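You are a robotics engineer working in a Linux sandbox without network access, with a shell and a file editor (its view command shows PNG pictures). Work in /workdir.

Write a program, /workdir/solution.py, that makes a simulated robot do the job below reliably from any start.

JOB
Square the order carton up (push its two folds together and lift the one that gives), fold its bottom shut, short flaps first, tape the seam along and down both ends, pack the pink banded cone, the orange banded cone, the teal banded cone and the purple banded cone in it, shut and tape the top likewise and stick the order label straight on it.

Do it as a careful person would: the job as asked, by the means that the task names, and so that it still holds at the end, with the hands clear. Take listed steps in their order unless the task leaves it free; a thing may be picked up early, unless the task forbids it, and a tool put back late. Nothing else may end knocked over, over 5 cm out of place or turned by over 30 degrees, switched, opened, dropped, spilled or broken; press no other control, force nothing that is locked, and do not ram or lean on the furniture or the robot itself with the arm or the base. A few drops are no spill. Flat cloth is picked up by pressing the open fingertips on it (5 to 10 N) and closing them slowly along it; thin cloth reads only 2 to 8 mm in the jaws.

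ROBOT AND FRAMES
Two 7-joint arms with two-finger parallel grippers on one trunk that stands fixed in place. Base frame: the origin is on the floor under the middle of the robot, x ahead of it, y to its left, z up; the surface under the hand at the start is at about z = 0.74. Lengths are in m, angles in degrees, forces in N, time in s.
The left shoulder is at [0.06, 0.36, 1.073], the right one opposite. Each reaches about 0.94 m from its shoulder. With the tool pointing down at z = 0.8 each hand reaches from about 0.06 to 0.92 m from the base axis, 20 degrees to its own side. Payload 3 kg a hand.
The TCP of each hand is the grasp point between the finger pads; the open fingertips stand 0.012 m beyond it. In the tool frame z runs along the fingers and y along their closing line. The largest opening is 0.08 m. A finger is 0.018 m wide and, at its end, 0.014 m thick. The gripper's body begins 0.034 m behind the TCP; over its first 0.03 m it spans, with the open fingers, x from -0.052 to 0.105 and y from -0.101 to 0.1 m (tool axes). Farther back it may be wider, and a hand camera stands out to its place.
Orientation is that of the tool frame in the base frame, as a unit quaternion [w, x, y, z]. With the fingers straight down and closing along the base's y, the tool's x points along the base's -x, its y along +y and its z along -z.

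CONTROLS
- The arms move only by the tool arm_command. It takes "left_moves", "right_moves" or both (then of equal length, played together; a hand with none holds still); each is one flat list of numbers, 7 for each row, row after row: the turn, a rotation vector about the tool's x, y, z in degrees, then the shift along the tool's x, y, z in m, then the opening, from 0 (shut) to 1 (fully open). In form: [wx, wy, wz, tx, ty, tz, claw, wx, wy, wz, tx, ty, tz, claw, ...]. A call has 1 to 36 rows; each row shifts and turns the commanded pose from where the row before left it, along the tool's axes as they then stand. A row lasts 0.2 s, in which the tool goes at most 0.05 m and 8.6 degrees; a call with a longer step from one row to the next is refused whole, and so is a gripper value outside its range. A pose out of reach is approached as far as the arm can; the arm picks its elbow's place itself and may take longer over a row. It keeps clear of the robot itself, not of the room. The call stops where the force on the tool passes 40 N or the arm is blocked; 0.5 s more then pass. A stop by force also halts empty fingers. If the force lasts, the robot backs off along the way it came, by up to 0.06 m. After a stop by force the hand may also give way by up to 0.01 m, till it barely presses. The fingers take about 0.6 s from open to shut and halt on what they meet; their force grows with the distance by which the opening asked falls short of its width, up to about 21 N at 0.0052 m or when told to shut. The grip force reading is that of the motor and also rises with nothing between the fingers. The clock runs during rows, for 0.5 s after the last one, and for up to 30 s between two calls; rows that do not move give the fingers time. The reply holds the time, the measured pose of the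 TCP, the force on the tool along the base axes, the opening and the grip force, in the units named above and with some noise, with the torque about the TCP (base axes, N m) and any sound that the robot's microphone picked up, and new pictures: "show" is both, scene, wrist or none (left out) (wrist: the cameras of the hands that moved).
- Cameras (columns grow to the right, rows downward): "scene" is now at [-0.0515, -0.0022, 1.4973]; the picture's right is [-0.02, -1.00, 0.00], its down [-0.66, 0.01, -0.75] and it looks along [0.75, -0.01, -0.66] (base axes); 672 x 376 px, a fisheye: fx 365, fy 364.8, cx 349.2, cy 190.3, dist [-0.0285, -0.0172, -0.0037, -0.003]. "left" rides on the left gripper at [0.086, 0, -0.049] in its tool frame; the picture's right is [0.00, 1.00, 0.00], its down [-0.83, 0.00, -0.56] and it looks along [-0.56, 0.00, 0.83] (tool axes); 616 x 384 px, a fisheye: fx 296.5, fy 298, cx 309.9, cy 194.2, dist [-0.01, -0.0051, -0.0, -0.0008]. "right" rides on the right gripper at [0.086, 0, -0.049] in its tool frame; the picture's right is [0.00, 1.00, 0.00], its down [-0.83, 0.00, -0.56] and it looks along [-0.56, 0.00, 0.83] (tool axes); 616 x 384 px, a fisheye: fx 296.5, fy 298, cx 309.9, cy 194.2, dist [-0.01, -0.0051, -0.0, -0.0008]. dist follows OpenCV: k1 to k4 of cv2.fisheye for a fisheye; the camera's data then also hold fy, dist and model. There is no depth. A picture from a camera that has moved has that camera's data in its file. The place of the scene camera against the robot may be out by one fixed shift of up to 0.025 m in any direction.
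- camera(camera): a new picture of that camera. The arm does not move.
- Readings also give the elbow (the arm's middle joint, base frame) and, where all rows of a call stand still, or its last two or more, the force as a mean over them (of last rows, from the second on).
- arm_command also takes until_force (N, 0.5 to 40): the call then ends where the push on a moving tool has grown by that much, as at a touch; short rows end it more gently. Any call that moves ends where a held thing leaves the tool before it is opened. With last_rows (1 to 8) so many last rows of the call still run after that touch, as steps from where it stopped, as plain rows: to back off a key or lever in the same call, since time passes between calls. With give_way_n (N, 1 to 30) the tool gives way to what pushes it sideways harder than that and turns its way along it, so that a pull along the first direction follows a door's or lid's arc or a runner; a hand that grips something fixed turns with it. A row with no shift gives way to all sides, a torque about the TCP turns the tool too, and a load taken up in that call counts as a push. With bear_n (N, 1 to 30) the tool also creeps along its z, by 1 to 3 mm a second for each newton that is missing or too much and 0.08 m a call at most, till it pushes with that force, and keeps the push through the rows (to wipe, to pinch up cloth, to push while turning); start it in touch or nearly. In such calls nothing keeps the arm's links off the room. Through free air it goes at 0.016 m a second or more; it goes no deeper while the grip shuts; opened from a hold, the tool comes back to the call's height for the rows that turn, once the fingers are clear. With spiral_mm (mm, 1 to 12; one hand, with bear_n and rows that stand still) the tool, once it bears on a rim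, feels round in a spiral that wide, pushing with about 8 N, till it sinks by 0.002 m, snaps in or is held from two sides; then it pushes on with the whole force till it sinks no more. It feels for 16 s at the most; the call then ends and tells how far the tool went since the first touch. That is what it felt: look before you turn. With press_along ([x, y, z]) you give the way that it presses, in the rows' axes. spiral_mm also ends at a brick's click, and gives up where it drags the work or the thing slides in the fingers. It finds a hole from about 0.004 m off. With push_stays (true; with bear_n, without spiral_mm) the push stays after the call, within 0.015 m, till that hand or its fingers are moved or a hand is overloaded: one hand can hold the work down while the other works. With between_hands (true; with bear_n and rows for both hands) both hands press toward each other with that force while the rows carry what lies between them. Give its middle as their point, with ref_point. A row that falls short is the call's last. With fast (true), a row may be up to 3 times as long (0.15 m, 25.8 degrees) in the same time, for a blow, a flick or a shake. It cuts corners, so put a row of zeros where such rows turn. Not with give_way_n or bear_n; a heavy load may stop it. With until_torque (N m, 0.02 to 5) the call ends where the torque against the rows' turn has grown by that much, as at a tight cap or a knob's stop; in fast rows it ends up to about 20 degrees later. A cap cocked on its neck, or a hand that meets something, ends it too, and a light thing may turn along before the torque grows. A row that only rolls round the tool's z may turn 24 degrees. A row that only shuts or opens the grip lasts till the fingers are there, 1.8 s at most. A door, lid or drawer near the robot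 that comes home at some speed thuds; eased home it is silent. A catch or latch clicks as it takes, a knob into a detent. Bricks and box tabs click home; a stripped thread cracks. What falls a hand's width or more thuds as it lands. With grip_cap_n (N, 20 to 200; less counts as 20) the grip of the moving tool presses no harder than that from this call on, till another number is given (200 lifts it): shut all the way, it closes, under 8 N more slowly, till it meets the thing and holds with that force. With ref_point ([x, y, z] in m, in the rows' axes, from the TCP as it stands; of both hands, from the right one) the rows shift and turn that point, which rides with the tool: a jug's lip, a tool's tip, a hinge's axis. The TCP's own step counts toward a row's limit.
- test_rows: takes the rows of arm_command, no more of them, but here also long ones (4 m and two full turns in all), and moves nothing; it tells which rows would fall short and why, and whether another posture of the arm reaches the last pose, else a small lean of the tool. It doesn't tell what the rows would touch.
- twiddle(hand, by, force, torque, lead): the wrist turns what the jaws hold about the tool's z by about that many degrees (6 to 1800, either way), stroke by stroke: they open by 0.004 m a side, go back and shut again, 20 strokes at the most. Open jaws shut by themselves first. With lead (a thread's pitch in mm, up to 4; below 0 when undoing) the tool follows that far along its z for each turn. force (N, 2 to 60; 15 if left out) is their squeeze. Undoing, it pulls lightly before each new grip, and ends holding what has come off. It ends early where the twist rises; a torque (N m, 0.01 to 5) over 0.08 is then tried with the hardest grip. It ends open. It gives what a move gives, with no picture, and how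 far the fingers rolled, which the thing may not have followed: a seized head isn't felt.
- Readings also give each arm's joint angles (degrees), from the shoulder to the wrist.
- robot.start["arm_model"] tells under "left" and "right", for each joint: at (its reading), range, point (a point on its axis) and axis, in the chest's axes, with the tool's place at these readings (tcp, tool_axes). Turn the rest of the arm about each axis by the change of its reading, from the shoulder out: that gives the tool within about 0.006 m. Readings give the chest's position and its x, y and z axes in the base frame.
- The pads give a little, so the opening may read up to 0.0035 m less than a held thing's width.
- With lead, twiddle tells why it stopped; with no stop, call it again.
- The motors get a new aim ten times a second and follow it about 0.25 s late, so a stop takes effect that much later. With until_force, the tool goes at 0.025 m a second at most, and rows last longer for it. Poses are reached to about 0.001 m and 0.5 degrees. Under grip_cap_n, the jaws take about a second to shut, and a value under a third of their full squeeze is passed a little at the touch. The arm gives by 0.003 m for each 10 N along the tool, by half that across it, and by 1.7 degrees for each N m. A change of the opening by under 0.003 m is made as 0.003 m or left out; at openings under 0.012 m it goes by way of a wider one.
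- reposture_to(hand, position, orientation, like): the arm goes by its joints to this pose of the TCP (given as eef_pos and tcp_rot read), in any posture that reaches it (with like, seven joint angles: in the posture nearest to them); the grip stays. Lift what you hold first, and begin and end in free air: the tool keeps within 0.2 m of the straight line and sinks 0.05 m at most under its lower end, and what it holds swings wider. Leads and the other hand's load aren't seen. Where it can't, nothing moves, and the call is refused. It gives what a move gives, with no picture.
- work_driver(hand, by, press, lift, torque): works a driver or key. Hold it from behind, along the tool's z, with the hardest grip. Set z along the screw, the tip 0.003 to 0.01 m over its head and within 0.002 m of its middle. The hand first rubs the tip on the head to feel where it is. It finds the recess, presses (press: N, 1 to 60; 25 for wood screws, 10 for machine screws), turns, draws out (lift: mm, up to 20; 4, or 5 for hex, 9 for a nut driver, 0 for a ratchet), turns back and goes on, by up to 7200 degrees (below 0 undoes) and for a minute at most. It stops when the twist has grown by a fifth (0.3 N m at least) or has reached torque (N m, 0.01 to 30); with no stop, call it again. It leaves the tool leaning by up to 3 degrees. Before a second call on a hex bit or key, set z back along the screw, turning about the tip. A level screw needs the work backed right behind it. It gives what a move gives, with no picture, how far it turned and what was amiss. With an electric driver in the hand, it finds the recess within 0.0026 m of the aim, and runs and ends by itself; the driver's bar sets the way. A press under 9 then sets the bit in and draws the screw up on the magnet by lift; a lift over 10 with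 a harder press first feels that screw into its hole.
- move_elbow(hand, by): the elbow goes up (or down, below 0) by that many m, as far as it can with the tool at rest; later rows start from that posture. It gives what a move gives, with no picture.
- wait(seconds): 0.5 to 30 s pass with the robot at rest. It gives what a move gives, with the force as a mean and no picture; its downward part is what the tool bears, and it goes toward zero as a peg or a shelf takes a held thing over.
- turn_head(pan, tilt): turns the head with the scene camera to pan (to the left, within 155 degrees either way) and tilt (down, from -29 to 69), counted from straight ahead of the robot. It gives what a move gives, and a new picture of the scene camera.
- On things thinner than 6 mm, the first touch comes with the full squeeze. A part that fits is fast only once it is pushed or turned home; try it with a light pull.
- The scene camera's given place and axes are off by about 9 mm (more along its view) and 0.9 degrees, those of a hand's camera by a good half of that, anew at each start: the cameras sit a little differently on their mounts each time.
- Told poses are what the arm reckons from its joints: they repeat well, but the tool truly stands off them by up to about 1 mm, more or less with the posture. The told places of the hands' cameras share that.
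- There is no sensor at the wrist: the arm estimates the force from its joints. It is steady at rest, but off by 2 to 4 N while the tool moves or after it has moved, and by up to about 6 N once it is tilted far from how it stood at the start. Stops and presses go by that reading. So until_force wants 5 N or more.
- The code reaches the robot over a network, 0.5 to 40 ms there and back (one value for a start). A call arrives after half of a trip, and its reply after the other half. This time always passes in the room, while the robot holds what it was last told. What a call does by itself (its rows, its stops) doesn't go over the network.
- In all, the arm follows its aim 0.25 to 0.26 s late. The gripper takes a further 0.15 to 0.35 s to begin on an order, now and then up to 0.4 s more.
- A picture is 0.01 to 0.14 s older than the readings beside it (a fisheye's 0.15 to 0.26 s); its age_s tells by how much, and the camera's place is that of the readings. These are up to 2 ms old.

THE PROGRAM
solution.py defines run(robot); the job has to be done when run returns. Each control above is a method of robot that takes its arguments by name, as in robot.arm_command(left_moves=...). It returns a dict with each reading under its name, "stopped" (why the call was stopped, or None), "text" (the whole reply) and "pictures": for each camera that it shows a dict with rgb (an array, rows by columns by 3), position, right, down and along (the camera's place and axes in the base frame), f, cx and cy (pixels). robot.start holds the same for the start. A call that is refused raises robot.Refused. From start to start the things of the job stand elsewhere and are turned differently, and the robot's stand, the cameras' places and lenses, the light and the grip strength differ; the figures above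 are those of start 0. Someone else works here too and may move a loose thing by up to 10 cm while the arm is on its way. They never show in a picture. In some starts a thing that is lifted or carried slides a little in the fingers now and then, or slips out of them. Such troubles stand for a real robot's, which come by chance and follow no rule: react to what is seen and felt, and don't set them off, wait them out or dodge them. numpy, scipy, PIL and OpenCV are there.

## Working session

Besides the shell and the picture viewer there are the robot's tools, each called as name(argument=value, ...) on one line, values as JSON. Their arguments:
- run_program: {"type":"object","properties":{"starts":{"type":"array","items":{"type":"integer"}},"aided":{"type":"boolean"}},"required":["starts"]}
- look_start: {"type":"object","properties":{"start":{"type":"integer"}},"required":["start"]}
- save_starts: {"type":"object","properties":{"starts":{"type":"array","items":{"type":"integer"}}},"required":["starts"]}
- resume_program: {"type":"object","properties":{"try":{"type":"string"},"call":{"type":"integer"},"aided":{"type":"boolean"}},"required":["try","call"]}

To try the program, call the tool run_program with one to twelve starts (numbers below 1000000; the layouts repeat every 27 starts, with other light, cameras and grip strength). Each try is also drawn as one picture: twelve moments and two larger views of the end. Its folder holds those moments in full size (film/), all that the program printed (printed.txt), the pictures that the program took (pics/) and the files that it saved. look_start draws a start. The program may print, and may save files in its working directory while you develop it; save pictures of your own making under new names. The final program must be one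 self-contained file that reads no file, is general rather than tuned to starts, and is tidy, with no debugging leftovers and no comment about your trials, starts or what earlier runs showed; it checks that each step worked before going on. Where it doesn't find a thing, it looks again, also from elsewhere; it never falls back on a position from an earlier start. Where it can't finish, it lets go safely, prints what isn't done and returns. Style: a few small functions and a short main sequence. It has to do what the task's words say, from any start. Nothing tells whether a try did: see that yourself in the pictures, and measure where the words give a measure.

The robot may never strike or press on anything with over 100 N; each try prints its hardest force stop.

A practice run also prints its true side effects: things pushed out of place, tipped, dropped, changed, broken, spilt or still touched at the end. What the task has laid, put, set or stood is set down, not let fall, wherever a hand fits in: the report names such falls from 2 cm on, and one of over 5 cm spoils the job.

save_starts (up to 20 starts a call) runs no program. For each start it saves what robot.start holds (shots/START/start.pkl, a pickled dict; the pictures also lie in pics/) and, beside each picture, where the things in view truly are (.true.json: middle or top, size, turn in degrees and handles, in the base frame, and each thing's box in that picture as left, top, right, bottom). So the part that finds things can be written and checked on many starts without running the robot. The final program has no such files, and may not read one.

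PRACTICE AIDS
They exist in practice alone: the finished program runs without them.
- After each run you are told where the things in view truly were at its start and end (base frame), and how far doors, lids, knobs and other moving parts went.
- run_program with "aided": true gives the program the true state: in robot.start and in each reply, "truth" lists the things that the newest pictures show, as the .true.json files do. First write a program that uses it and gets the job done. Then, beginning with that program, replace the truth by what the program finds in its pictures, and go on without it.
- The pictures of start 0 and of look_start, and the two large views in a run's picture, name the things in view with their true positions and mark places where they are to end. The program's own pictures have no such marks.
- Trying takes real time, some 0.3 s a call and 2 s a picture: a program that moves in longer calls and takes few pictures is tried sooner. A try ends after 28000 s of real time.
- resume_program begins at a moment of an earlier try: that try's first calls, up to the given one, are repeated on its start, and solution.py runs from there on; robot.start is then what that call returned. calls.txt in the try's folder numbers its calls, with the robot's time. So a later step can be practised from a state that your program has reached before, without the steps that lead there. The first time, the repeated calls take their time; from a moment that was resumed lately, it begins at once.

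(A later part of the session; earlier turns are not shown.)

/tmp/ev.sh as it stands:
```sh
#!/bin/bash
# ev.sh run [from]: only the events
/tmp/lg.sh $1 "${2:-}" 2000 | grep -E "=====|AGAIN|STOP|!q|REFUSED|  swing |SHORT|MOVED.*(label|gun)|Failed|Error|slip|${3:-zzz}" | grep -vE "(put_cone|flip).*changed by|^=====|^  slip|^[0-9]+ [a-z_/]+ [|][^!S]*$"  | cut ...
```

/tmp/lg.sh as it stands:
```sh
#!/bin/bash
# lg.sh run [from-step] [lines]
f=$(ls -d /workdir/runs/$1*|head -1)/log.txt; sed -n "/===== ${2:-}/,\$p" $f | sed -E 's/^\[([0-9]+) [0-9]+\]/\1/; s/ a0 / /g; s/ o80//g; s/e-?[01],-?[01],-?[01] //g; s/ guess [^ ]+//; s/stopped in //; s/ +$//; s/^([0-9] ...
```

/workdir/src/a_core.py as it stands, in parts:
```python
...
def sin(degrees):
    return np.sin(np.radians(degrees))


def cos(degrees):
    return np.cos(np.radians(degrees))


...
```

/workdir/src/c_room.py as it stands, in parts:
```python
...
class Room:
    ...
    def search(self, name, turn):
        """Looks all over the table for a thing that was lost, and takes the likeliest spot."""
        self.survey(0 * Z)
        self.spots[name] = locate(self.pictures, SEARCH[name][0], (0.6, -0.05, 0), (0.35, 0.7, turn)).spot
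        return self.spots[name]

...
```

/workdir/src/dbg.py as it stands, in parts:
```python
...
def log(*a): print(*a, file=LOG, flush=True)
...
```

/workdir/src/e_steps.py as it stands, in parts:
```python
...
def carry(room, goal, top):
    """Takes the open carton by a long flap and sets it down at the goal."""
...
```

run_program(starts=[209,210,211,213,214,215,235,231], aided=true)

```text
start 209: the program ran to its end; ended at 1131 s after 649 calls; force stops 0; side effects: none; picture: runs/090_start209/film.png
truly, at the start (base frame, m): pink banded cone middle [0.502, -0.121, 0.787], turned -145.0 degrees; order carton inside top [0.454, 0.202, 0.818], turned -76.0 degrees; orange banded cone middle [0.49, -0.202, 0.787], turned 15.0 degrees; teal banded cone middle [0.394, -0.083, 0.787], turned 59.0 degrees; purple banded cone middle [0.563, -0.231, 0.787], turned -97.0 degrees; order label middle [0.658, -0.116, 0.815], turned -76.0 degrees; order carton left top flap middle [0.591, 0.269, 0.748], turned to 0.0 degrees (shut 90.0, open 0.0); order carton left wall middle [0.499, 0.245, 0.748], turned to 2.0 degrees (shut 90.0, open 0.0); order carton front top flap middle [0.603, 0.241, 0.742], turned to 0.0 degrees (shut 90.0, open 0.0); order carton back wall middle [0.544, 0.071, 0.751], turned to 178.0 degrees (shut 90.0, open 0.0); order carton back top flap middle [0.64, 0.095, 0.751], turned to 0.0 degrees (shut 90.0, open 0.0); order carton left bottom flap middle [0.407, 0.222, 0.748], turned to 0.0 degrees (shut 90.0, open 0.0); order carton front bottom flap middle [0.411, 0.192, 0.742], turned to 0.0 degrees (shut 90.0, open 0.0); order carton right top flap middle [0.643, 0.065, 0.744], turned to -0.0 degrees (shut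 90.0, open 0.0); order carton right wall middle [0.552, 0.042, 0.744], turned to 2.0 degrees (shut 90.0, open 0.0); order carton back bottom flap middle [0.448, 0.046, 0.751], turned to 0.0 degrees (shut 90.0, open 0.0)
truly, at the end (base frame, m): order carton middle [0.467, 0.086, 0.802], turned 14.0 degrees; order label middle [0.498, -0.023, 0.865], turned -77.0 degrees; order carton front top flap middle [0.477, 0.049, 0.863], turned to 90.2 degrees (shut 90.0, open 0.0); order carton back top flap middle [0.491, -0.027, 0.863], turned to 90.3 degrees (shut 90.0, open 0.0); order carton right top flap middle [0.55, 0.028, 0.859], turned to 90.0 degrees (shut 90.0, open 0.0); order carton left top flap middle [0.417, -0.007, 0.859], turned to 90.0 degrees (shut 90.0, open 0.0); order carton back wall middle [0.5, -0.064, 0.802], turned to 88.3 degrees (shut 90.0, open 0.0)
truly, parts that move: order carton left top flap turns from 90 (shut) to 0 (open) degrees: 0 at the start, -23.8 to 90.4 on the way, 90 at the end; order carton left wall turns from 90 (shut) to 0 (open) degrees: 2 at the start, 2 to 135 on the way, 91.7 at the end; order carton front top flap turns from 90 (shut) to 0 (open) degrees: 0 at the start, -48.8 to 90.4 on the way, 90.2 at the end; order carton back wall turns from 90 (shut) to 0 (open) degrees: 178 at the start, 45 to 178 on the way, 88.3 at the end; order carton back top flap turns from 90 (shut) to 0 (open) degrees: 0 at the start, -48.9 to 90.3 on the way, 90.3 at the end; order carton left bottom flap turns from 90 (shut) to 0 (open) degrees: 0 at the start, 0 to 90.1 on the way, 89.7 at the end; order carton front bottom flap turns from 90 (shut) to 0 (open) degrees: 0 at the start, -1.4 to 90.3 on the way, 90 at the end;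 order carton right top flap turns from 90 (shut) to 0 (open) degrees: -0 at the start, -25.1 to 90.4 on the way, 90 at the end

start 210: the program ran to its end; ended at 1158 s after 666 calls; force stops 0; side effects: none; picture: runs/090_start210/film.png
truly, at the start (base frame, m): pink banded cone middle [0.405, -0.046, 0.787], turned 34.0 degrees; order carton inside top [0.528, 0.203, 0.819], turned -77.0 degrees; orange banded cone middle [0.43, -0.168, 0.787], turned 174.0 degrees; teal banded cone middle [0.486, -0.083, 0.787], turned 156.0 degrees; purple banded cone middle [0.667, -0.254, 0.787], turned -117.0 degrees; order label middle [0.693, -0.098, 0.815], turned -80.0 degrees; order carton left bottom flap middle [0.482, 0.223, 0.748], turned to 0.0 degrees (shut 90.0, open 0.0); order carton left wall middle [0.575, 0.245, 0.748], turned to 2.0 degrees (shut 90.0, open 0.0); order carton front bottom flap middle [0.485, 0.193, 0.742], turned to -0.0 degrees (shut 90.0, open 0.0); order carton back bottom flap middle [0.52, 0.047, 0.751], turned to 0.0 degrees (shut 90.0, open 0.0); order carton back wall middle [0.616, 0.069, 0.751], turned to 178.0 degrees (shut 90.0, open 0.0); order carton left top flap middle [0.667, 0.266, 0.748], turned to 0.0 degrees (shut 90.0, open 0.0); label feeder middle [0.719, -0.094, 0.777], turned -80.0 degrees; order carton front top flap middle [0.678, 0.238, 0.742], turned to -0.0 degrees (shut 90.0, open 0.0); order carton right bottom flap middle [0.53, 0.018, 0.744], turned to -0.0 degrees (shut 90.0, open 0.0); order carton right wall middle [0.623, 0.04, 0.744], turned to 2.0 degrees (shut 90.0, open 0.0)
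truly, at the end (base frame, m): order carton middle [0.468, 0.117, 0.802], turned 8.0 degrees; order label middle [0.489, 0.006, 0.865], turned -82.0 degrees; order carton front top flap middle [0.474, 0.079, 0.863], turned to 90.2 degrees (shut 90.0, open 0.0); order carton right top flap middle [0.546, 0.051, 0.859], turned to 89.9 degrees (shut 90.0, open 0.0); order carton left top flap middle [0.41, 0.03, 0.859], turned to 89.9 degrees (shut 90.0, open 0.0); order carton back top flap middle [0.482, 0.002, 0.863], turned to 90.2 degrees (shut 90.0, open 0.0); order carton back wall middle [0.487, -0.036, 0.802], turned to 88.7 degrees (shut 90.0, open 0.0)
truly, parts that move: order carton left bottom flap turns from 90 (shut) to 0 (open) degrees: 0 at the start, 0 to 99.8 on the way, 89.7 at the end; order carton left wall turns from 90 (shut) to 0 (open) degrees: 2 at the start, 2 to 135 on the way, 91.3 at the end; order carton front bottom flap turns from 90 (shut) to 0 (open) degrees: -0 at the start, -1.5 to 90.3 on the way, 90 at the end; order carton back bottom flap turns from 90 (shut) to 0 (open) degrees: 0 at the start, -20.8 to 90.3 on the way, 90 at the end; order carton back wall turns from 90 (shut) to 0 (open) degrees: 178 at the start, 45 to 178 on the way, 88.7 at the end; order carton left top flap turns from 90 (shut) to 0 (open) degrees: 0 at the start, -23.6 to 90.6 on the way, 89.9 at the end; order carton front top flap turns from 90 (shut) to 0 (open) degrees: -0 at the start, -48.8 to 90.4 on the way, 90.2 at the end; order carton right bottom flap turns from 90 (shut) to 0 (open) degrees: -0 at the start, -0 to 99.9 on the way, 89.7 at the end

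start 211: the program ran to its end; ended at 1143 s after 667 calls; force stops 0; side effects: none; picture: runs/090_start211/film.png
truly, at the start (base frame, m): pink banded cone middle [0.479, -0.284, 0.787], turned -75.0 degrees; order carton inside top [0.538, 0.113, 0.818], turned -88.0 degrees; orange banded cone middle [0.443, -0.189, 0.787], turned 71.0 degrees; teal banded cone middle [0.77, 0.071, 0.787], turned -177.0 degrees; purple banded cone middle [0.43, -0.1, 0.787], turned -58.0 degrees; order label middle [0.642, -0.22, 0.815], turned -114.0 degrees; label feeder middle [0.666, -0.231, 0.777], turned -114.0 degrees; order carton left wall middle [0.591, 0.145, 0.748], turned to 2.0 degrees (shut 90.0, open 0.0); order carton left bottom flap middle [0.496, 0.141, 0.748], turned to 0.0 degrees (shut 90.0, open 0.0); red tape gun middle [0.637, 0.325, 0.769], turned -3.0 degrees; order carton left top flap middle [0.686, 0.149, 0.748], turned to 0.0 degrees (shut 90.0, open 0.0); order carton front bottom flap middle [0.493, 0.111, 0.742], turned to 0.0 degrees (shut 90.0, open 0.0); order carton right bottom flap middle [0.504, -0.069, 0.744], turned to -0.0 degrees (shut 90.0, open 0.0); order carton right wall middle [0.599, -0.065, 0.744], turned to 2.0 degrees (shut 90.0, open 0.0); order carton front top flap middle [0.691, 0.119, 0.742], turned to 0.0 degrees (shut 90.0, open 0.0); order carton back bottom flap middle [0.499, -0.039, 0.751], turned to 0.0 degrees (shut 90.0, open 0.0)
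truly, at the end (base frame, m): order carton middle [0.5, 0.098, 0.802], turned 0.0 degrees; order label middle [0.502, -0.017, 0.865], turned -91.0 degrees; order carton front top flap middle [0.5, 0.059, 0.863], turned to 90.2 degrees (shut 90.0, open 0.0); order carton back top flap middle [0.496, -0.018, 0.863], turned to 90.2 degrees (shut 90.0, open 0.0); order carton right top flap middle [0.567, 0.022, 0.859], turned to 89.9 degrees (shut 90.0, open 0.0); order carton left top flap middle [0.429, 0.02, 0.859], turned to 89.9 degrees (shut 90.0, open 0.0); order carton back wall middle [0.496, -0.056, 0.802], turned to 88.8 degrees (shut 90.0, open 0.0); label feeder middle [0.665, -0.231, 0.777], turned -114.0 degrees; red tape gun middle [0.636, 0.323, 0.769], turned -2.0 degrees
truly, parts that move: order carton left wall turns from 90 (shut) to 0 (open) degrees: 2 at the start, 2 to 135 on the way, 91.2 at the end; order carton left bottom flap turns from 90 (shut) to 0 (open) degrees: 0 at the start, 0 to 96.8 on the way, 89.7 at the end; order carton left top flap turns from 90 (shut) to 0 (open) degrees: 0 at the start, -23.1 to 90.5 on the way, 89.9 at the end; order carton front bottom flap turns from 90 (shut) to 0 (open) degrees: 0 at the start, -1.5 to 90.3 on the way, 90 at the end; order carton right bottom flap turns from 90 (shut) to 0 (open) degrees: -0 at the start, -0 to 98.1 on the way, 89.7 at the end; order carton right wall turns from 90 (shut) to 0 (open) degrees: 2 at the start, 2 to 135 on the way, 91.2 at the end; order carton front top flap turns from 90 (shut) to 0 (open) degrees: 0 at the start, -48.6 to 90.4 on the way, 90.2 at the end; order carton back bottom flap turns from 90 (shut) to 0 (open) degrees: 0 at the start, -21.2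 to 90.3 on the way, 90 at the end

start 213: the program ran to its end; ended at 1224 s after 697 calls; force stops 0; side effects: none; picture: runs/090_start213/film.png
truly, at the start (base frame, m): pink banded cone middle [0.588, -0.173, 0.787], turned -102.0 degrees; order carton inside top [0.54, 0.222, 0.818], turned -91.0 degrees; orange banded cone middle [0.495, -0.178, 0.787], turned -111.0 degrees; teal banded cone middle [0.559, -0.099, 0.787], turned -127.0 degrees; purple banded cone middle [0.613, -0.252, 0.787], turned -21.0 degrees; order label middle [0.743, -0.128, 0.815], turned -118.0 degrees; label feeder middle [0.766, -0.14, 0.777], turned -118.0 degrees; order carton left wall middle [0.595, 0.251, 0.748], turned to 2.0 degrees (shut 90.0, open 0.0); order carton left top flap middle [0.69, 0.25, 0.748], turned to 0.0 degrees (shut 90.0, open 0.0); red tape gun middle [0.661, 0.414, 0.769], turned 1.0 degrees; order carton left bottom flap middle [0.5, 0.253, 0.748], turned to 0.0 degrees (shut 90.0, open 0.0); order carton front top flap middle [0.694, 0.22, 0.742], turned to 0.0 degrees (shut 90.0, open 0.0); order carton front bottom flap middle [0.496, 0.223, 0.742], turned to 0.0 degrees (shut 90.0, open 0.0); order carton back wall middle [0.593, 0.071, 0.751], turned to 178.0 degrees (shut 90.0, open 0.0); order carton back top flap middle [0.691, 0.07, 0.751], turned to 0.0 degrees (shut 90.0, open 0.0); order carton back bottom flap middle [0.494, 0.073, 0.751], turned to 0.0 degrees (shut 90.0, open 0.0)
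truly, at the end (base frame, m): order carton middle [0.55, 0.196, 0.802], turned 8.0 degrees; order label middle [0.569, 0.081, 0.865], turned -84.0 degrees; order carton front top flap middle [0.556, 0.158, 0.863], turned to 90.2 degrees (shut 90.0, open 0.0); order carton left top flap middle [0.491, 0.109, 0.859], turned to 89.9 degrees (shut 90.0, open 0.0); order carton right top flap middle [0.627, 0.13, 0.859], turned to 89.9 degrees (shut 90.0, open 0.0); order carton back top flap middle [0.563, 0.081, 0.863], turned to 90.2 degrees (shut 90.0, open 0.0); order carton left wall middle [0.453, 0.104, 0.802], turned to 91.5 degrees (shut 90.0, open 0.0); order carton back wall middle [0.568, 0.043, 0.802], turned to 88.5 degrees (shut 90.0, open 0.0)
truly, parts that move: order carton left wall turns from 90 (shut) to 0 (open) degrees: 2 at the start, 2 to 135 on the way, 91.5 at the end; order carton left top flap turns from 90 (shut) to 0 (open) degrees: 0 at the start, -22.2 to 90.3 on the way, 89.9 at the end; order carton left bottom flap turns from 90 (shut) to 0 (open) degrees: 0 at the start, 0 to 99.3 on the way, 89.7 at the end; order carton front top flap turns from 90 (shut) to 0 (open) degrees: 0 at the start, -49 to 90.3 on the way, 90.2 at the end; order carton front bottom flap turns from 90 (shut) to 0 (open) degrees: 0 at the start, -1.4 to 90.3 on the way, 90 at the end; order carton back wall turns from 90 (shut) to 0 (open) degrees: 178 at the start, 45 to 178 on the way, 88.5 at the end; order carton back top flap turns from 90 (shut) to 0 (open) degrees: 0 at the start, -48.6 to 90.4 on the way, 90.2 at the end; order carton back bottom flap turns from 90 (shut) to 0 (open) degrees: 0 at the start, -23.6 to 90.3 on the way, 90 at the end

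start 214: the program ran to its end; ended at 1085 s after 620 calls; force stops 0; side effects: none; picture: runs/090_start214/film.png
truly, at the start (base frame, m): pink banded cone middle [0.498, 0.127, 0.787], turned 134.0 degrees; order carton inside top [0.664, 0.194, 0.819], turned -83.0 degrees; orange banded cone middle [0.472, -0.096, 0.787], turned -139.0 degrees; teal banded cone middle [0.591, -0.223, 0.787], turned 105.0 degrees; purple banded cone middle [0.491, -0.242, 0.787], turned -85.0 degrees; order label middle [0.728, -0.172, 0.815], turned -86.0 degrees; label feeder middle [0.754, -0.17, 0.777], turned -86.0 degrees; order carton left bottom flap middle [0.62, 0.219, 0.748], turned to 0.0 degrees (shut 90.0, open 0.0); order carton front bottom flap middle [0.62, 0.188, 0.742], turned to -0.0 degrees (shut 90.0, open 0.0); red tape gun middle [0.604, 0.407, 0.769], turned -1.0 degrees; order carton left wall middle [0.715, 0.231, 0.748], turned to 2.0 degrees (shut 90.0, open 0.0); order carton right bottom flap middle [0.647, 0.01, 0.744], turned to -0.0 degrees (shut 90.0, open 0.0); order carton back bottom flap middle [0.639, 0.04, 0.751], turned to 0.0 degrees (shut 90.0, open 0.0); order carton right wall middle [0.741, 0.022, 0.744], turned to 2.0 degrees (shut 90.0, open 0.0); order carton back wall middle [0.737, 0.052, 0.751], turned to 178.0 degrees (shut 90.0, open 0.0); order carton left top flap middle [0.809, 0.243, 0.748], turned to 0.0 degrees (shut 90.0, open 0.0)
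truly, at the end (base frame, m): order carton middle [0.497, 0.071, 0.802], turned 6.0 degrees; order label middle [0.514, -0.041, 0.865], turned -85.0 degrees; order carton back top flap middle [0.505, -0.044, 0.863], turned to 90.3 degrees (shut 90.0, open 0.0); order carton front top flap middle [0.501, 0.033, 0.863], turned to 90.2 degrees (shut 90.0, open 0.0); order carton left top flap middle [0.435, -0.014, 0.859], turned to 90.0 degrees (shut 90.0, open 0.0); order carton back wall middle [0.509, -0.082, 0.802], turned to 88.7 degrees (shut 90.0, open 0.0); order carton right top flap middle [0.571, 0.002, 0.859], turned to 90.0 degrees (shut 90.0, open 0.0)
truly, parts that move: order carton left bottom flap turns from 90 (shut) to 0 (open) degrees: 0 at the start, 0 to 97.8 on the way, 89.7 at the end; order carton front bottom flap turns from 90 (shut) to 0 (open) degrees: -0 at the start, -0 to 90.3 on the way, 90 at the end; order carton left wall turns from 90 (shut) to 0 (open) degrees: 2 at the start, 2 to 135 on the way, 91.3 at the end; order carton right bottom flap turns from 90 (shut) to 0 (open) degrees: -0 at the start, -0 to 98.2 on the way, 89.7 at the end; order carton back bottom flap turns from 90 (shut) to 0 (open) degrees: 0 at the start, -16.3 to 90.3 on the way, 90 at the end; order carton right wall turns from 90 (shut) to 0 (open) degrees: 2 at the start, 2 to 135 on the way, 91.3 at the end; order carton back wall turns from 90 (shut) to 0 (open) degrees: 178 at the start, 45 to 178 on the way, 88.7 at the end; order carton left top flap turns from 90 (shut) to 0 (open) degrees: 0 at the start, -22.7 to 90.5 on the way, 90 at the end

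start 215: the program ran to its end; ended at 1120 s after 641 calls; force stops 0; side effects: none; picture: runs/090_start215/film.png
truly, at the start (base frame, m): pink banded cone middle [0.331, -0.175, 0.787], turned -63.0 degrees; order carton inside top [0.473, 0.186, 0.818], turned -118.0 degrees; orange banded cone middle [0.42, -0.236, 0.787], turned 69.0 degrees; teal banded cone middle [0.349, -0.082, 0.787], turned -121.0 degrees; purple banded cone middle [0.438, -0.152, 0.787], turned 18.0 degrees; order label middle [0.644, -0.053, 0.815], turned -93.0 degrees; order carton left wall middle [0.535, 0.188, 0.748], turned to 2.0 degrees (shut 90.0, open 0.0); order carton left top flap middle [0.619, 0.144, 0.748], turned to 0.0 degrees (shut 90.0, open 0.0); order carton left bottom flap middle [0.451, 0.232, 0.748], turned to 0.0 degrees (shut 90.0, open 0.0); order carton right top flap middle [0.522, -0.043, 0.744], turned to -0.0 degrees (shut 90.0, open 0.0); leaflet middle [0.834, 0.255, 0.873], turned -80.0 degrees; order carton front top flap middle [0.609, 0.115, 0.742], turned to 0.0 degrees (shut 90.0, open 0.0); order carton front bottom flap middle [0.434, 0.207, 0.742], turned to 0.0 degrees (shut 90.0, open 0.0); order carton back top flap middle [0.54, -0.018, 0.751], turned to 0.0 degrees (shut 90.0, open 0.0); label feeder middle [0.67, -0.054, 0.777], turned -93.0 degrees; order carton right wall middle [0.438, 0.001, 0.744], turned to 2.0 degrees (shut 90.0, open 0.0)
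truly, at the end (base frame, m): order carton middle [0.444, 0.205, 0.802], turned 2.0 degrees; order label middle [0.453, 0.091, 0.865], turned -89.0 degrees; order carton front top flap middle [0.446, 0.167, 0.863], turned to 90.3 degrees (shut 90.0, open 0.0); order carton right top flap middle [0.514, 0.131, 0.859], turned to 90.0 degrees (shut 90.0, open 0.0); order carton back top flap middle [0.445, 0.089, 0.863], turned to 90.3 degrees (shut 90.0, open 0.0); order carton left top flap middle [0.377, 0.125, 0.859], turned to 90.0 degrees (shut 90.0, open 0.0); order carton left wall middle [0.338, 0.124, 0.802], turned to 91.3 degrees (shut 90.0, open 0.0); order carton back wall middle [0.446, 0.051, 0.802], turned to 88.7 degrees (shut 90.0, open 0.0)
truly, parts that move: order carton left wall turns from 90 (shut) to 0 (open) degrees: 2 at the start, 2 to 135 on the way, 91.3 at the end; order carton left top flap turns from 90 (shut) to 0 (open) degrees: 0 at the start, -24 to 94.5 on the way, 90 at the end; order carton left bottom flap turns from 90 (shut) to 0 (open) degrees: 0 at the start, 0 to 98.3 on the way, 89.7 at the end; order carton right top flap turns from 90 (shut) to 0 (open) degrees: -0 at the start, -24.9 to 93.6 on the way, 90 at the end; order carton front top flap turns from 90 (shut) to 0 (open) degrees: 0 at the start, -48.8 to 90.5 on the way, 90.3 at the end; order carton front bottom flap turns from 90 (shut) to 0 (open) degrees: 0 at the start, 0 to 90.4 on the way, 90 at the end; order carton back top flap turns from 90 (shut) to 0 (open) degrees: 0 at the start, -48.7 to 90.5 on the way, 90.3 at the end; order carton right wall turns from 90 (shut) to 0 (open) degrees: 2 at the start, 2 to 135 on the way, 91.3 at the end

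start 235: the program ran to its end; ended at 1295 s after 695 calls; force stops 0; side effects: none; picture: runs/090_start235/film.png
truly, at the start (base frame, m): pink banded cone middle [0.559, -0.261, 0.787], turned -96.0 degrees; order carton inside top [0.646, 0.192, 0.818], turned -97.0 degrees; orange banded cone middle [0.577, -0.172, 0.787], turned -125.0 degrees; teal banded cone middle [0.856, -0.019, 0.787], turned -150.0 degrees; purple banded cone middle [0.722, -0.284, 0.787], turned 23.0 degrees; order label middle [0.77, -0.173, 0.815], turned -81.0 degrees; order carton left wall middle [0.703, 0.215, 0.748], turned to 2.0 degrees (shut 90.0, open 0.0); order carton left bottom flap middle [0.609, 0.227, 0.748], turned to 0.0 degrees (shut 90.0, open 0.0); order carton front bottom flap middle [0.602, 0.197, 0.742], turned to 0.0 degrees (shut 90.0, open 0.0); order carton left top flap middle [0.798, 0.204, 0.748], turned to 0.0 degrees (shut 90.0, open 0.0); order carton front top flap middle [0.798, 0.174, 0.742], turned to 0.0 degrees (shut 90.0, open 0.0); order carton back wall middle [0.682, 0.037, 0.751], turned to 178.0 degrees (shut 90.0, open 0.0); red tape gun middle [0.719, 0.382, 0.769], turned 0.0 degrees; order carton back bottom flap middle [0.584, 0.048, 0.751], turned to 0.0 degrees (shut 90.0, open 0.0); order carton right wall middle [0.679, 0.007, 0.744], turned to 2.0 degrees (shut 90.0, open 0.0); order carton right bottom flap middle [0.585, 0.018, 0.744], turned to -0.0 degrees (shut 90.0, open 0.0)
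truly, at the end (base frame, m): order carton middle [0.596, 0.201, 0.802], turned 13.0 degrees; order label middle [0.623, 0.091, 0.865], turned -78.0 degrees; order carton front top flap middle [0.604, 0.163, 0.863], turned to 90.2 degrees (shut 90.0, open 0.0); order carton left top flap middle [0.544, 0.109, 0.859], turned to 89.9 degrees (shut 90.0, open 0.0); order carton back top flap middle [0.618, 0.087, 0.863], turned to 90.2 degrees (shut 90.0, open 0.0); order carton right top flap middle [0.678, 0.141, 0.859], turned to 89.9 degrees (shut 90.0, open 0.0); order carton left wall middle [0.507, 0.102, 0.802], turned to 91.3 degrees (shut 90.0, open 0.0)
truly, parts that move: order carton left wall turns from 90 (shut) to 0 (open) degrees: 2 at the start, 2 to 135 on the way, 91.3 at the end; order carton left bottom flap turns from 90 (shut) to 0 (open) degrees: 0 at the start, 0 to 98.3 on the way, 89.7 at the end; order carton front bottom flap turns from 90 (shut) to 0 (open) degrees: 0 at the start, 0 to 90.3 on the way, 90 at the end; order carton left top flap turns from 90 (shut) to 0 (open) degrees: 0 at the start, -23.6 to 90.3 on the way, 89.9 at the end; order carton front top flap turns from 90 (shut) to 0 (open) degrees: 0 at the start, -49 to 90.4 on the way, 90.2 at the end; order carton back wall turns from 90 (shut) to 0 (open) degrees: 178 at the start, 45 to 178 on the way, 88.7 at the end; order carton back bottom flap turns from 90 (shut) to 0 (open) degrees: 0 at the start, -19.1 to 90.3 on the way, 90 at the end; order carton right wall turns from 90 (shut) to 0 (open) degrees: 2 at the start, 2 to 135 on the way, 91.3 at the end

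start 231: the program ran to its end; ended at 1138 s after 669 calls; force stops 0; side effects: none; picture: runs/090_start231/film.png
truly, at the start (base frame, m): pink banded cone middle [0.478, -0.234, 0.787], turned -130.0 degrees; order carton inside top [0.516, 0.137, 0.818], turned -88.0 degrees; orange banded cone middle [0.562, -0.394, 0.787], turned -152.0 degrees; teal banded cone middle [0.733, -0.346, 0.787], turned 143.0 degrees; purple banded cone middle [0.771, -0.168, 0.787], turned 122.0 degrees; order label middle [0.612, -0.196, 0.815], turned -113.0 degrees; order carton back bottom flap middle [0.477, -0.014, 0.751], turned to 0.0 degrees (shut 90.0, open 0.0); order carton front bottom flap middle [0.472, 0.135, 0.742], turned to 0.0 degrees (shut 90.0, open 0.0); order carton left bottom flap middle [0.474, 0.166, 0.748], turned to 0.0 degrees (shut 90.0, open 0.0); order carton right bottom flap middle [0.482, -0.044, 0.744], turned to -0.0 degrees (shut 90.0, open 0.0); label feeder middle [0.636, -0.207, 0.777], turned -113.0 degrees; order carton back wall middle [0.576, -0.011, 0.751], turned to 178.0 degrees (shut 90.0, open 0.0); order carton left wall middle [0.569, 0.169, 0.748], turned to 2.0 degrees (shut 90.0, open 0.0); order carton right wall middle [0.577, -0.041, 0.744], turned to 2.0 degrees (shut 90.0, open 0.0); order carton back top flap middle [0.675, -0.007, 0.751], turned to 0.0 degrees (shut 90.0, open 0.0); order carton left top flap middle [0.664, 0.173, 0.748], turned to 0.0 degrees (shut 90.0, open 0.0)
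truly, at the end (base frame, m): order carton middle [0.494, 0.134, 0.802], turned -1.0 degrees; order label middle [0.497, 0.019, 0.865], turned -92.0 degrees; order carton front top flap middle [0.494, 0.096, 0.863], turned to 90.2 degrees (shut 90.0, open 0.0); order carton right top flap middle [0.56, 0.058, 0.859], turned to 89.9 degrees (shut 90.0, open 0.0); order carton left top flap middle [0.422, 0.057, 0.859], turned to 89.9 degrees (shut 90.0, open 0.0); order carton back top flap middle [0.488, 0.019, 0.863], turned to 90.2 degrees (shut 90.0, open 0.0); label feeder middle [0.636, -0.207, 0.777], turned -113.0 degrees; red tape gun middle [0.59, 0.339, 0.769], turned 6.0 degrees; order carton left wall middle [0.384, 0.059, 0.802], turned to 91.7 degrees (shut 90.0, open 0.0)
truly, parts that move: order carton back bottom flap turns from 90 (shut) to 0 (open) degrees: 0 at the start, -16.9 to 90.3 on the way, 90 at the end; order carton front bottom flap turns from 90 (shut) to 0 (open) degrees: 0 at the start, 0 to 90.3 on the way, 90 at the end; order carton left bottom flap turns from 90 (shut) to 0 (open) degrees: 0 at the start, 0 to 100 on the way, 89.7 at the end; order carton right bottom flap turns from 90 (shut) to 0 (open) degrees: -0 at the start, -0 to 100 on the way, 89.7 at the end; order carton back wall turns from 90 (shut) to 0 (open) degrees: 178 at the start, 45 to 178 on the way, 88.3 at the end; order carton left wall turns from 90 (shut) to 0 (open) degrees: 2 at the start, 2 to 135 on the way, 91.7 at the end; order carton right wall turns from 90 (shut) to 0 (open) degrees: 2 at the start, 2 to 135 on the way, 91.7 at the end; order carton back top flap turns from 90 (shut) to 0 (open) degrees: 0 at the start, -49.4 to 90.4 on the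 way, 90.2 at the end
```

```bash
cd /workdir; cat > /tmp/evs.sh <<'E'
#!/bin/bash
for r in /workdir/runs/$1_start*; do r=${r##*/}; echo "== $r $(head -3 /workdir/runs/$r/printed.txt | cut -c1-200)"; /tmp/ev.sh $r "" "taped.*False" | grep -vE "swing_up.*changed by|MOVED stick_label|carry.*changed by|open_out/press" | uniq | cut -c1-170 | head -${2:-14}; done
E
chmod +x /tmp/evs.sh; /tmp/evs.sh 090
```

```text
== 090_start209 
== 090_start210 
== 090_start211 
== 090_start213 
410 pick_cone/lift_cone | r 515,-471,940 F0,1,-2 o3 STOP row 3 (right hand): the held thing left the tool; the comma
AGAIN the orange cone could not be packed
== 090_start214 
== 090_start215 
  SHORT run_tape/roll left h row 10 (row 10: the arm would meet the other arm; short by 0.005 m and 1.0 degrees)
== 090_start231 
== 090_start235 
AGAIN the seam could not be taped
  SHORT fly/clear right  row 6 (row 6: the arm is stretched; short by 0.021 m and 0.0 degrees)
537 fly/clear | l 646,367,1183 e146,97,3 F0,1,0 !q-12,30,1,61,30,122,-12 | r 501,-269,1180 F0,1,1
```

```bash
cd /workdir; /tmp/lg.sh 090_start235 bottom 3000 | grep -B14 -A12 "AGAIN" | cut -c1-210; echo; /tmp/lg.sh 090_start215 "" 3000 | grep -B6 -A4 "other arm" | cut -c1-200; /tmp/lg.sh 090_start215 "" 3000 | grep plan
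```

```text
506 fold_short | l 789,169,908 F0,-1,1 | r 396,61,908 F0,0,4
507 fold_short | l 704,138,969 F-1,2,0 | r 482,92,969 F-2,-1,0
  fit flap_angle/look [68, 69] card 592,116,20.3 a88 c1.00 s0.51 true 591,114,21.7 btf=-48 bw=88 ftf=-49 ltf=85 lw=92 rtf=88 rw=92
520 fold_long | l 541,254,889 F-1,3,0 | r 643,-23,890 F0,0,4
521 fold_long | l 576,162,878 e2,-1,4 F0,2,11 | r 610,70,881 e2,0,7 F2,-1,14
522 fold_long | l 576,160,880 e2,-3,8 F1,-3,18 | r 607,74,887 e0,0,5 F-2,-1,13
523 fold_long | r 640,126,884 e2,-1,2 a1 F1,-5,8
524 fold_long | r 639,128,879 e1,0,10 F-3,-3,19
525 fold_long | l 538,263,1000 F-1,2,0
  MOVED flap_angle/look pink banded cone [585. 163. 793.  -0.   7.] [580. 187. 792.  -0.   7.]
  MOVED flap_angle/look orange banded cone [571. 125. 793.  -0.   8.] [569. 149. 793.  -0.   8.]
  MOVED flap_angle/look teal banded cone [608. 105. 793.  -0.   7.] [610. 131. 793.  -0.   7.]
  MOVED flap_angle/look purple banded cone [593.  65. 793.   0.   8.] [597.  92. 793.   0.   7.]
  fit flap_angle/look [70, 71] card 591,138,26.6 a46 c0.87 s0.48 true 591,139,26.1 bbf=90 btf=90 bw=89 fbf=90 ftf=47 ltf=90 rbf=90 rtf=90 rw=91
AGAIN the seam could not be taped
  SHORT fly/clear right  row 6 (row 6: the arm is stretched; short by 0.021 m and 0.0 degrees)
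537 fly/clear | l 646,367,1183 e146,97,3 F0,1,0 !q-12,30,1,61,30,122,-12 | r 501,-269,1180 F0,1,1
537 fly/clear | l 646,367,1183 e146,97,3 F0,1,0 !q-12,30,1,61,30,122,-12 | r 501,-269,1180 F0,1,1
  fit flap_angle/look [72, 73] card 589,139,26.3 a49 c0.94 s0.55 true 590,138,26.1 btf=49 bw=89 ftf=47 ltf=88 lw=91 rtf=88 rw=91
549 fold_long | l 560,198,915 F-1,3,0 | r 618,80,915 F-2,0,4
550 fold_long | l 567,183,879 e1,0,4 a1 F-1,3,10 | r 611,96,878 e0,1,3 F-1,-2,12
551 fold_long | l 568,183,880 e2,-1,8 F4,-3,17 | r 608,99,884 e-1,0,2 F0,0,6
552 fold_long | r 634,154,883 F-1,-2,6
553 fold_long | r 633,155,879 e-1,-1,10 F-8,-5,21
554 fold_long | l 519,280,1001 F-1,2,2
  fit flap_angle/look [74, 75] card 592,140,26.1 a90 c0.86 s0.47 true 592,140,26.8 bbf=90 btf=90 bw=89 fbf=90 ftf=90 ltf=90 lw=91 rbf=90 rtf=90 rw=91
568 take_gun/approach | l 769,366,990 F0,0,0 o64

529 onto_top/press | l 281,-68,1060 F1,4,-1 o22
530 onto_top/press | l 281,-68,1057 F3,3,-1 o22
531 onto_top/press | l 281,-68,1055 F1,2,0 o22  heard: rip
532 onto_top/press | l 280,-68,1055 e0,0,3 F0,2,5 o22
533 onto_top/press | l 280,-68,1055 e0,0,3 F0,2,5 o22
534 onto_top/press | l 280,-68,1055 e1,-1,4 a1 F-1,3,8 o22
  SHORT run_tape/roll left h row 10 (row 10: the arm would meet the other arm; short by 0.005 m and 1.0 degrees)
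536 run_tape/roll | l 329,-61,1059 e0,0,4 F1,2,21 o22 T0.22 O22.1
536 run_tape/roll | l 329,-61,1059 e0,0,4 F1,2,21 o22 T0.22 O22.1
537 run_tape | r 430,-115,900 F0,1,2
538 run_tape | r 430,-115,879 e0,-1,10 F-8,-2,33
  plan open_out/slide_flat 493,107,-39.0 cost 0.52 here 6.70
  plan open_out/slide_flat 493,107,-39.0 cost 0.44 here 0.45
  plan stand_up 436,-64,10.2 cost 0.42 here 193.95
  plan stand_up 497,68,-16.8 cost 0.36 here 4.79
  plan square_up 497,84,-18.6 cost 0.11 here 1555.29
  plan begin_bottom/bring 437,-64,10.3 cost 0.43 here 3.80
  plan begin_bottom/bring 435,-66,9.9 cost 0.07 here 0.07
  plan turn_over/bring 433,-64,8.4 cost 0.04 here 0.05
  plan turn_over 424,-51,6.6 cost 0.40 here 0.88
  plan turn_over 424,-51,6.7 cost 0.01 here 0.09
  plan turn_over/bring 422,-53,6.5 cost 0.36 here 0.43
  plan stick_label/bring 446,128,2.3 cost 0.40 here 2.54
  plan stick_label/bring 447,129,1.8 cost 0.04 here 0.04
```

```bash
cd /workdir; cat > /tmp/drift.py <<'E'
import sys,re,glob,numpy as np
for r in sorted(sum([glob.glob('/workdir/runs/%s_start*'%a) for a in sys.argv[1:]],[])):
    prev=None; acts=[]; out=[]; step=''
    for l in open(r+'/log.txt'):
        if l.startswith('====='): step=l.split()[1]
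        m=re.search(r'fit .* true (-?\d+),(-?\d+),(-?[\d.]+)',l)
        if m:
            p=np.array([float(v) for v in m.groups()])
            a=[k for k in ('fold_short','fold_long','run_tape','splay','put_cone') if any(k in x for x in acts)]
            if prev is not None and len(a)==1 and not any(k in x for x in acts for k in('carry','shove','flip')):
                c,s=np.cos(np.radians(prev[2])),np.sin(np.radians(prev[2])); d=p-prev
                out.append('%s %.0f,%.0f,%.0f'%({'fold_short':'S','fold_long':'L','run_tape':'T','splay':'sp','put_cone':'pk'}[a[0]],c*d[0]+s*d[1],-s*d[0]+c*d[1],d[2]))
            prev=p; acts=[]
        elif l.startswith('['): acts.append(l.split('|')[0])
    print(r[-3:],' | '.join(out).replace('-0','0'))
E
python3 /tmp/drift.py 089 090
```

```text
205 S -1,0,-2 | L 13,4,-3 | T 0,-2,0 | sp -6,1,-1 | pk 0,0,0 | S 0,0,0 | L -1,3,-2 | T 1,0,0
206 S 2,1,-3 | L 6,7,-1 | T 1,-2,0 | sp -5,-1,1 | pk 0,0,0 | S 1,1,0 | L 0,3,-2 | T 1,0,0
208 S 1,1,-4 | L 5,2,-4 | T 1,-1,0 | sp 1,-1,0 | pk 0,0,0 | S 1,0,0 | L 1,4,-1 | T 1,0,0
216 S 0,1,-1 | L 5,3,-3 | T 1,-2,0 | sp 1,0,1 | pk 0,0,0 | S 0,1,0 | L 1,1,-1 | T 1,1,0
218 S 0,0,-2 | L 10,2,-2 | T 1,-1,0 | sp -2,-1,0 | pk 0,0,0 | S 1,0,0 | L -2,4,-2 | T 2,0,0
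224 S 2,1,-3 | L 12,3,-2 | T 1,-2,-1 | sp -2,1,-1 | pk 0,0,0 | S 0,1,0 | L 2,3,-2 | T 1,1,0
209 S 3,-1,0 | L 10,3,-2 | T 0,0,-1 | sp -2,1,0 | pk 0,0,0 | S 0,1,0 | L 1,3,-1 | T 2,-1,0
210 S 0,0,-1 | L 9,3,-2 | T 2,-2,0 | sp -4,0,1 | pk 0,0,0 | S 0,0,0 | L 1,3,-1 | T 1,0,0
211 S 0,1,-2 | L 9,5,-2 | T 0,-2,0 | sp -4,-1,0 | pk 0,0,0 | S 0,0,0 | L 1,4,-2 | T 0,0,0
213 S 0,0,-2 | L 10,5,-2 | T 0,-2,0 | sp -9,-1,0 | pk 0,0,0 | S 0,0,0 | L 3,3,-1 | T 1,0,0
214 S 0,1,-2 | L 11,4,-2 | T 1,-1,0 | sp -10,-1,0 | pk 0,0,0 | S 1,0,0 | L 1,3,-1 | T 0,0,0
215 S 0,1,-3 | L 7,3,-1 | T 0,-1,0 | sp -3,-1,1 | pk 0,0,0 | S 0,0,0 | L 1,3,0 | T 1,0,0
231 S -2,0,-2 | L 6,6,-1 | T 0,0,0 | sp -12,-1,-1 | pk 0,0,0 | S 0,0,0 | L -1,3,-1 | T 1,1,0
235 S 0,0,0 | L 11,4,-3 | T 0,-2,0 | sp 0,1,1 | pk 0,0,0 | S 0,0,0 | L 9,23,4 | L 3,1,1 | T 0,0,0
```

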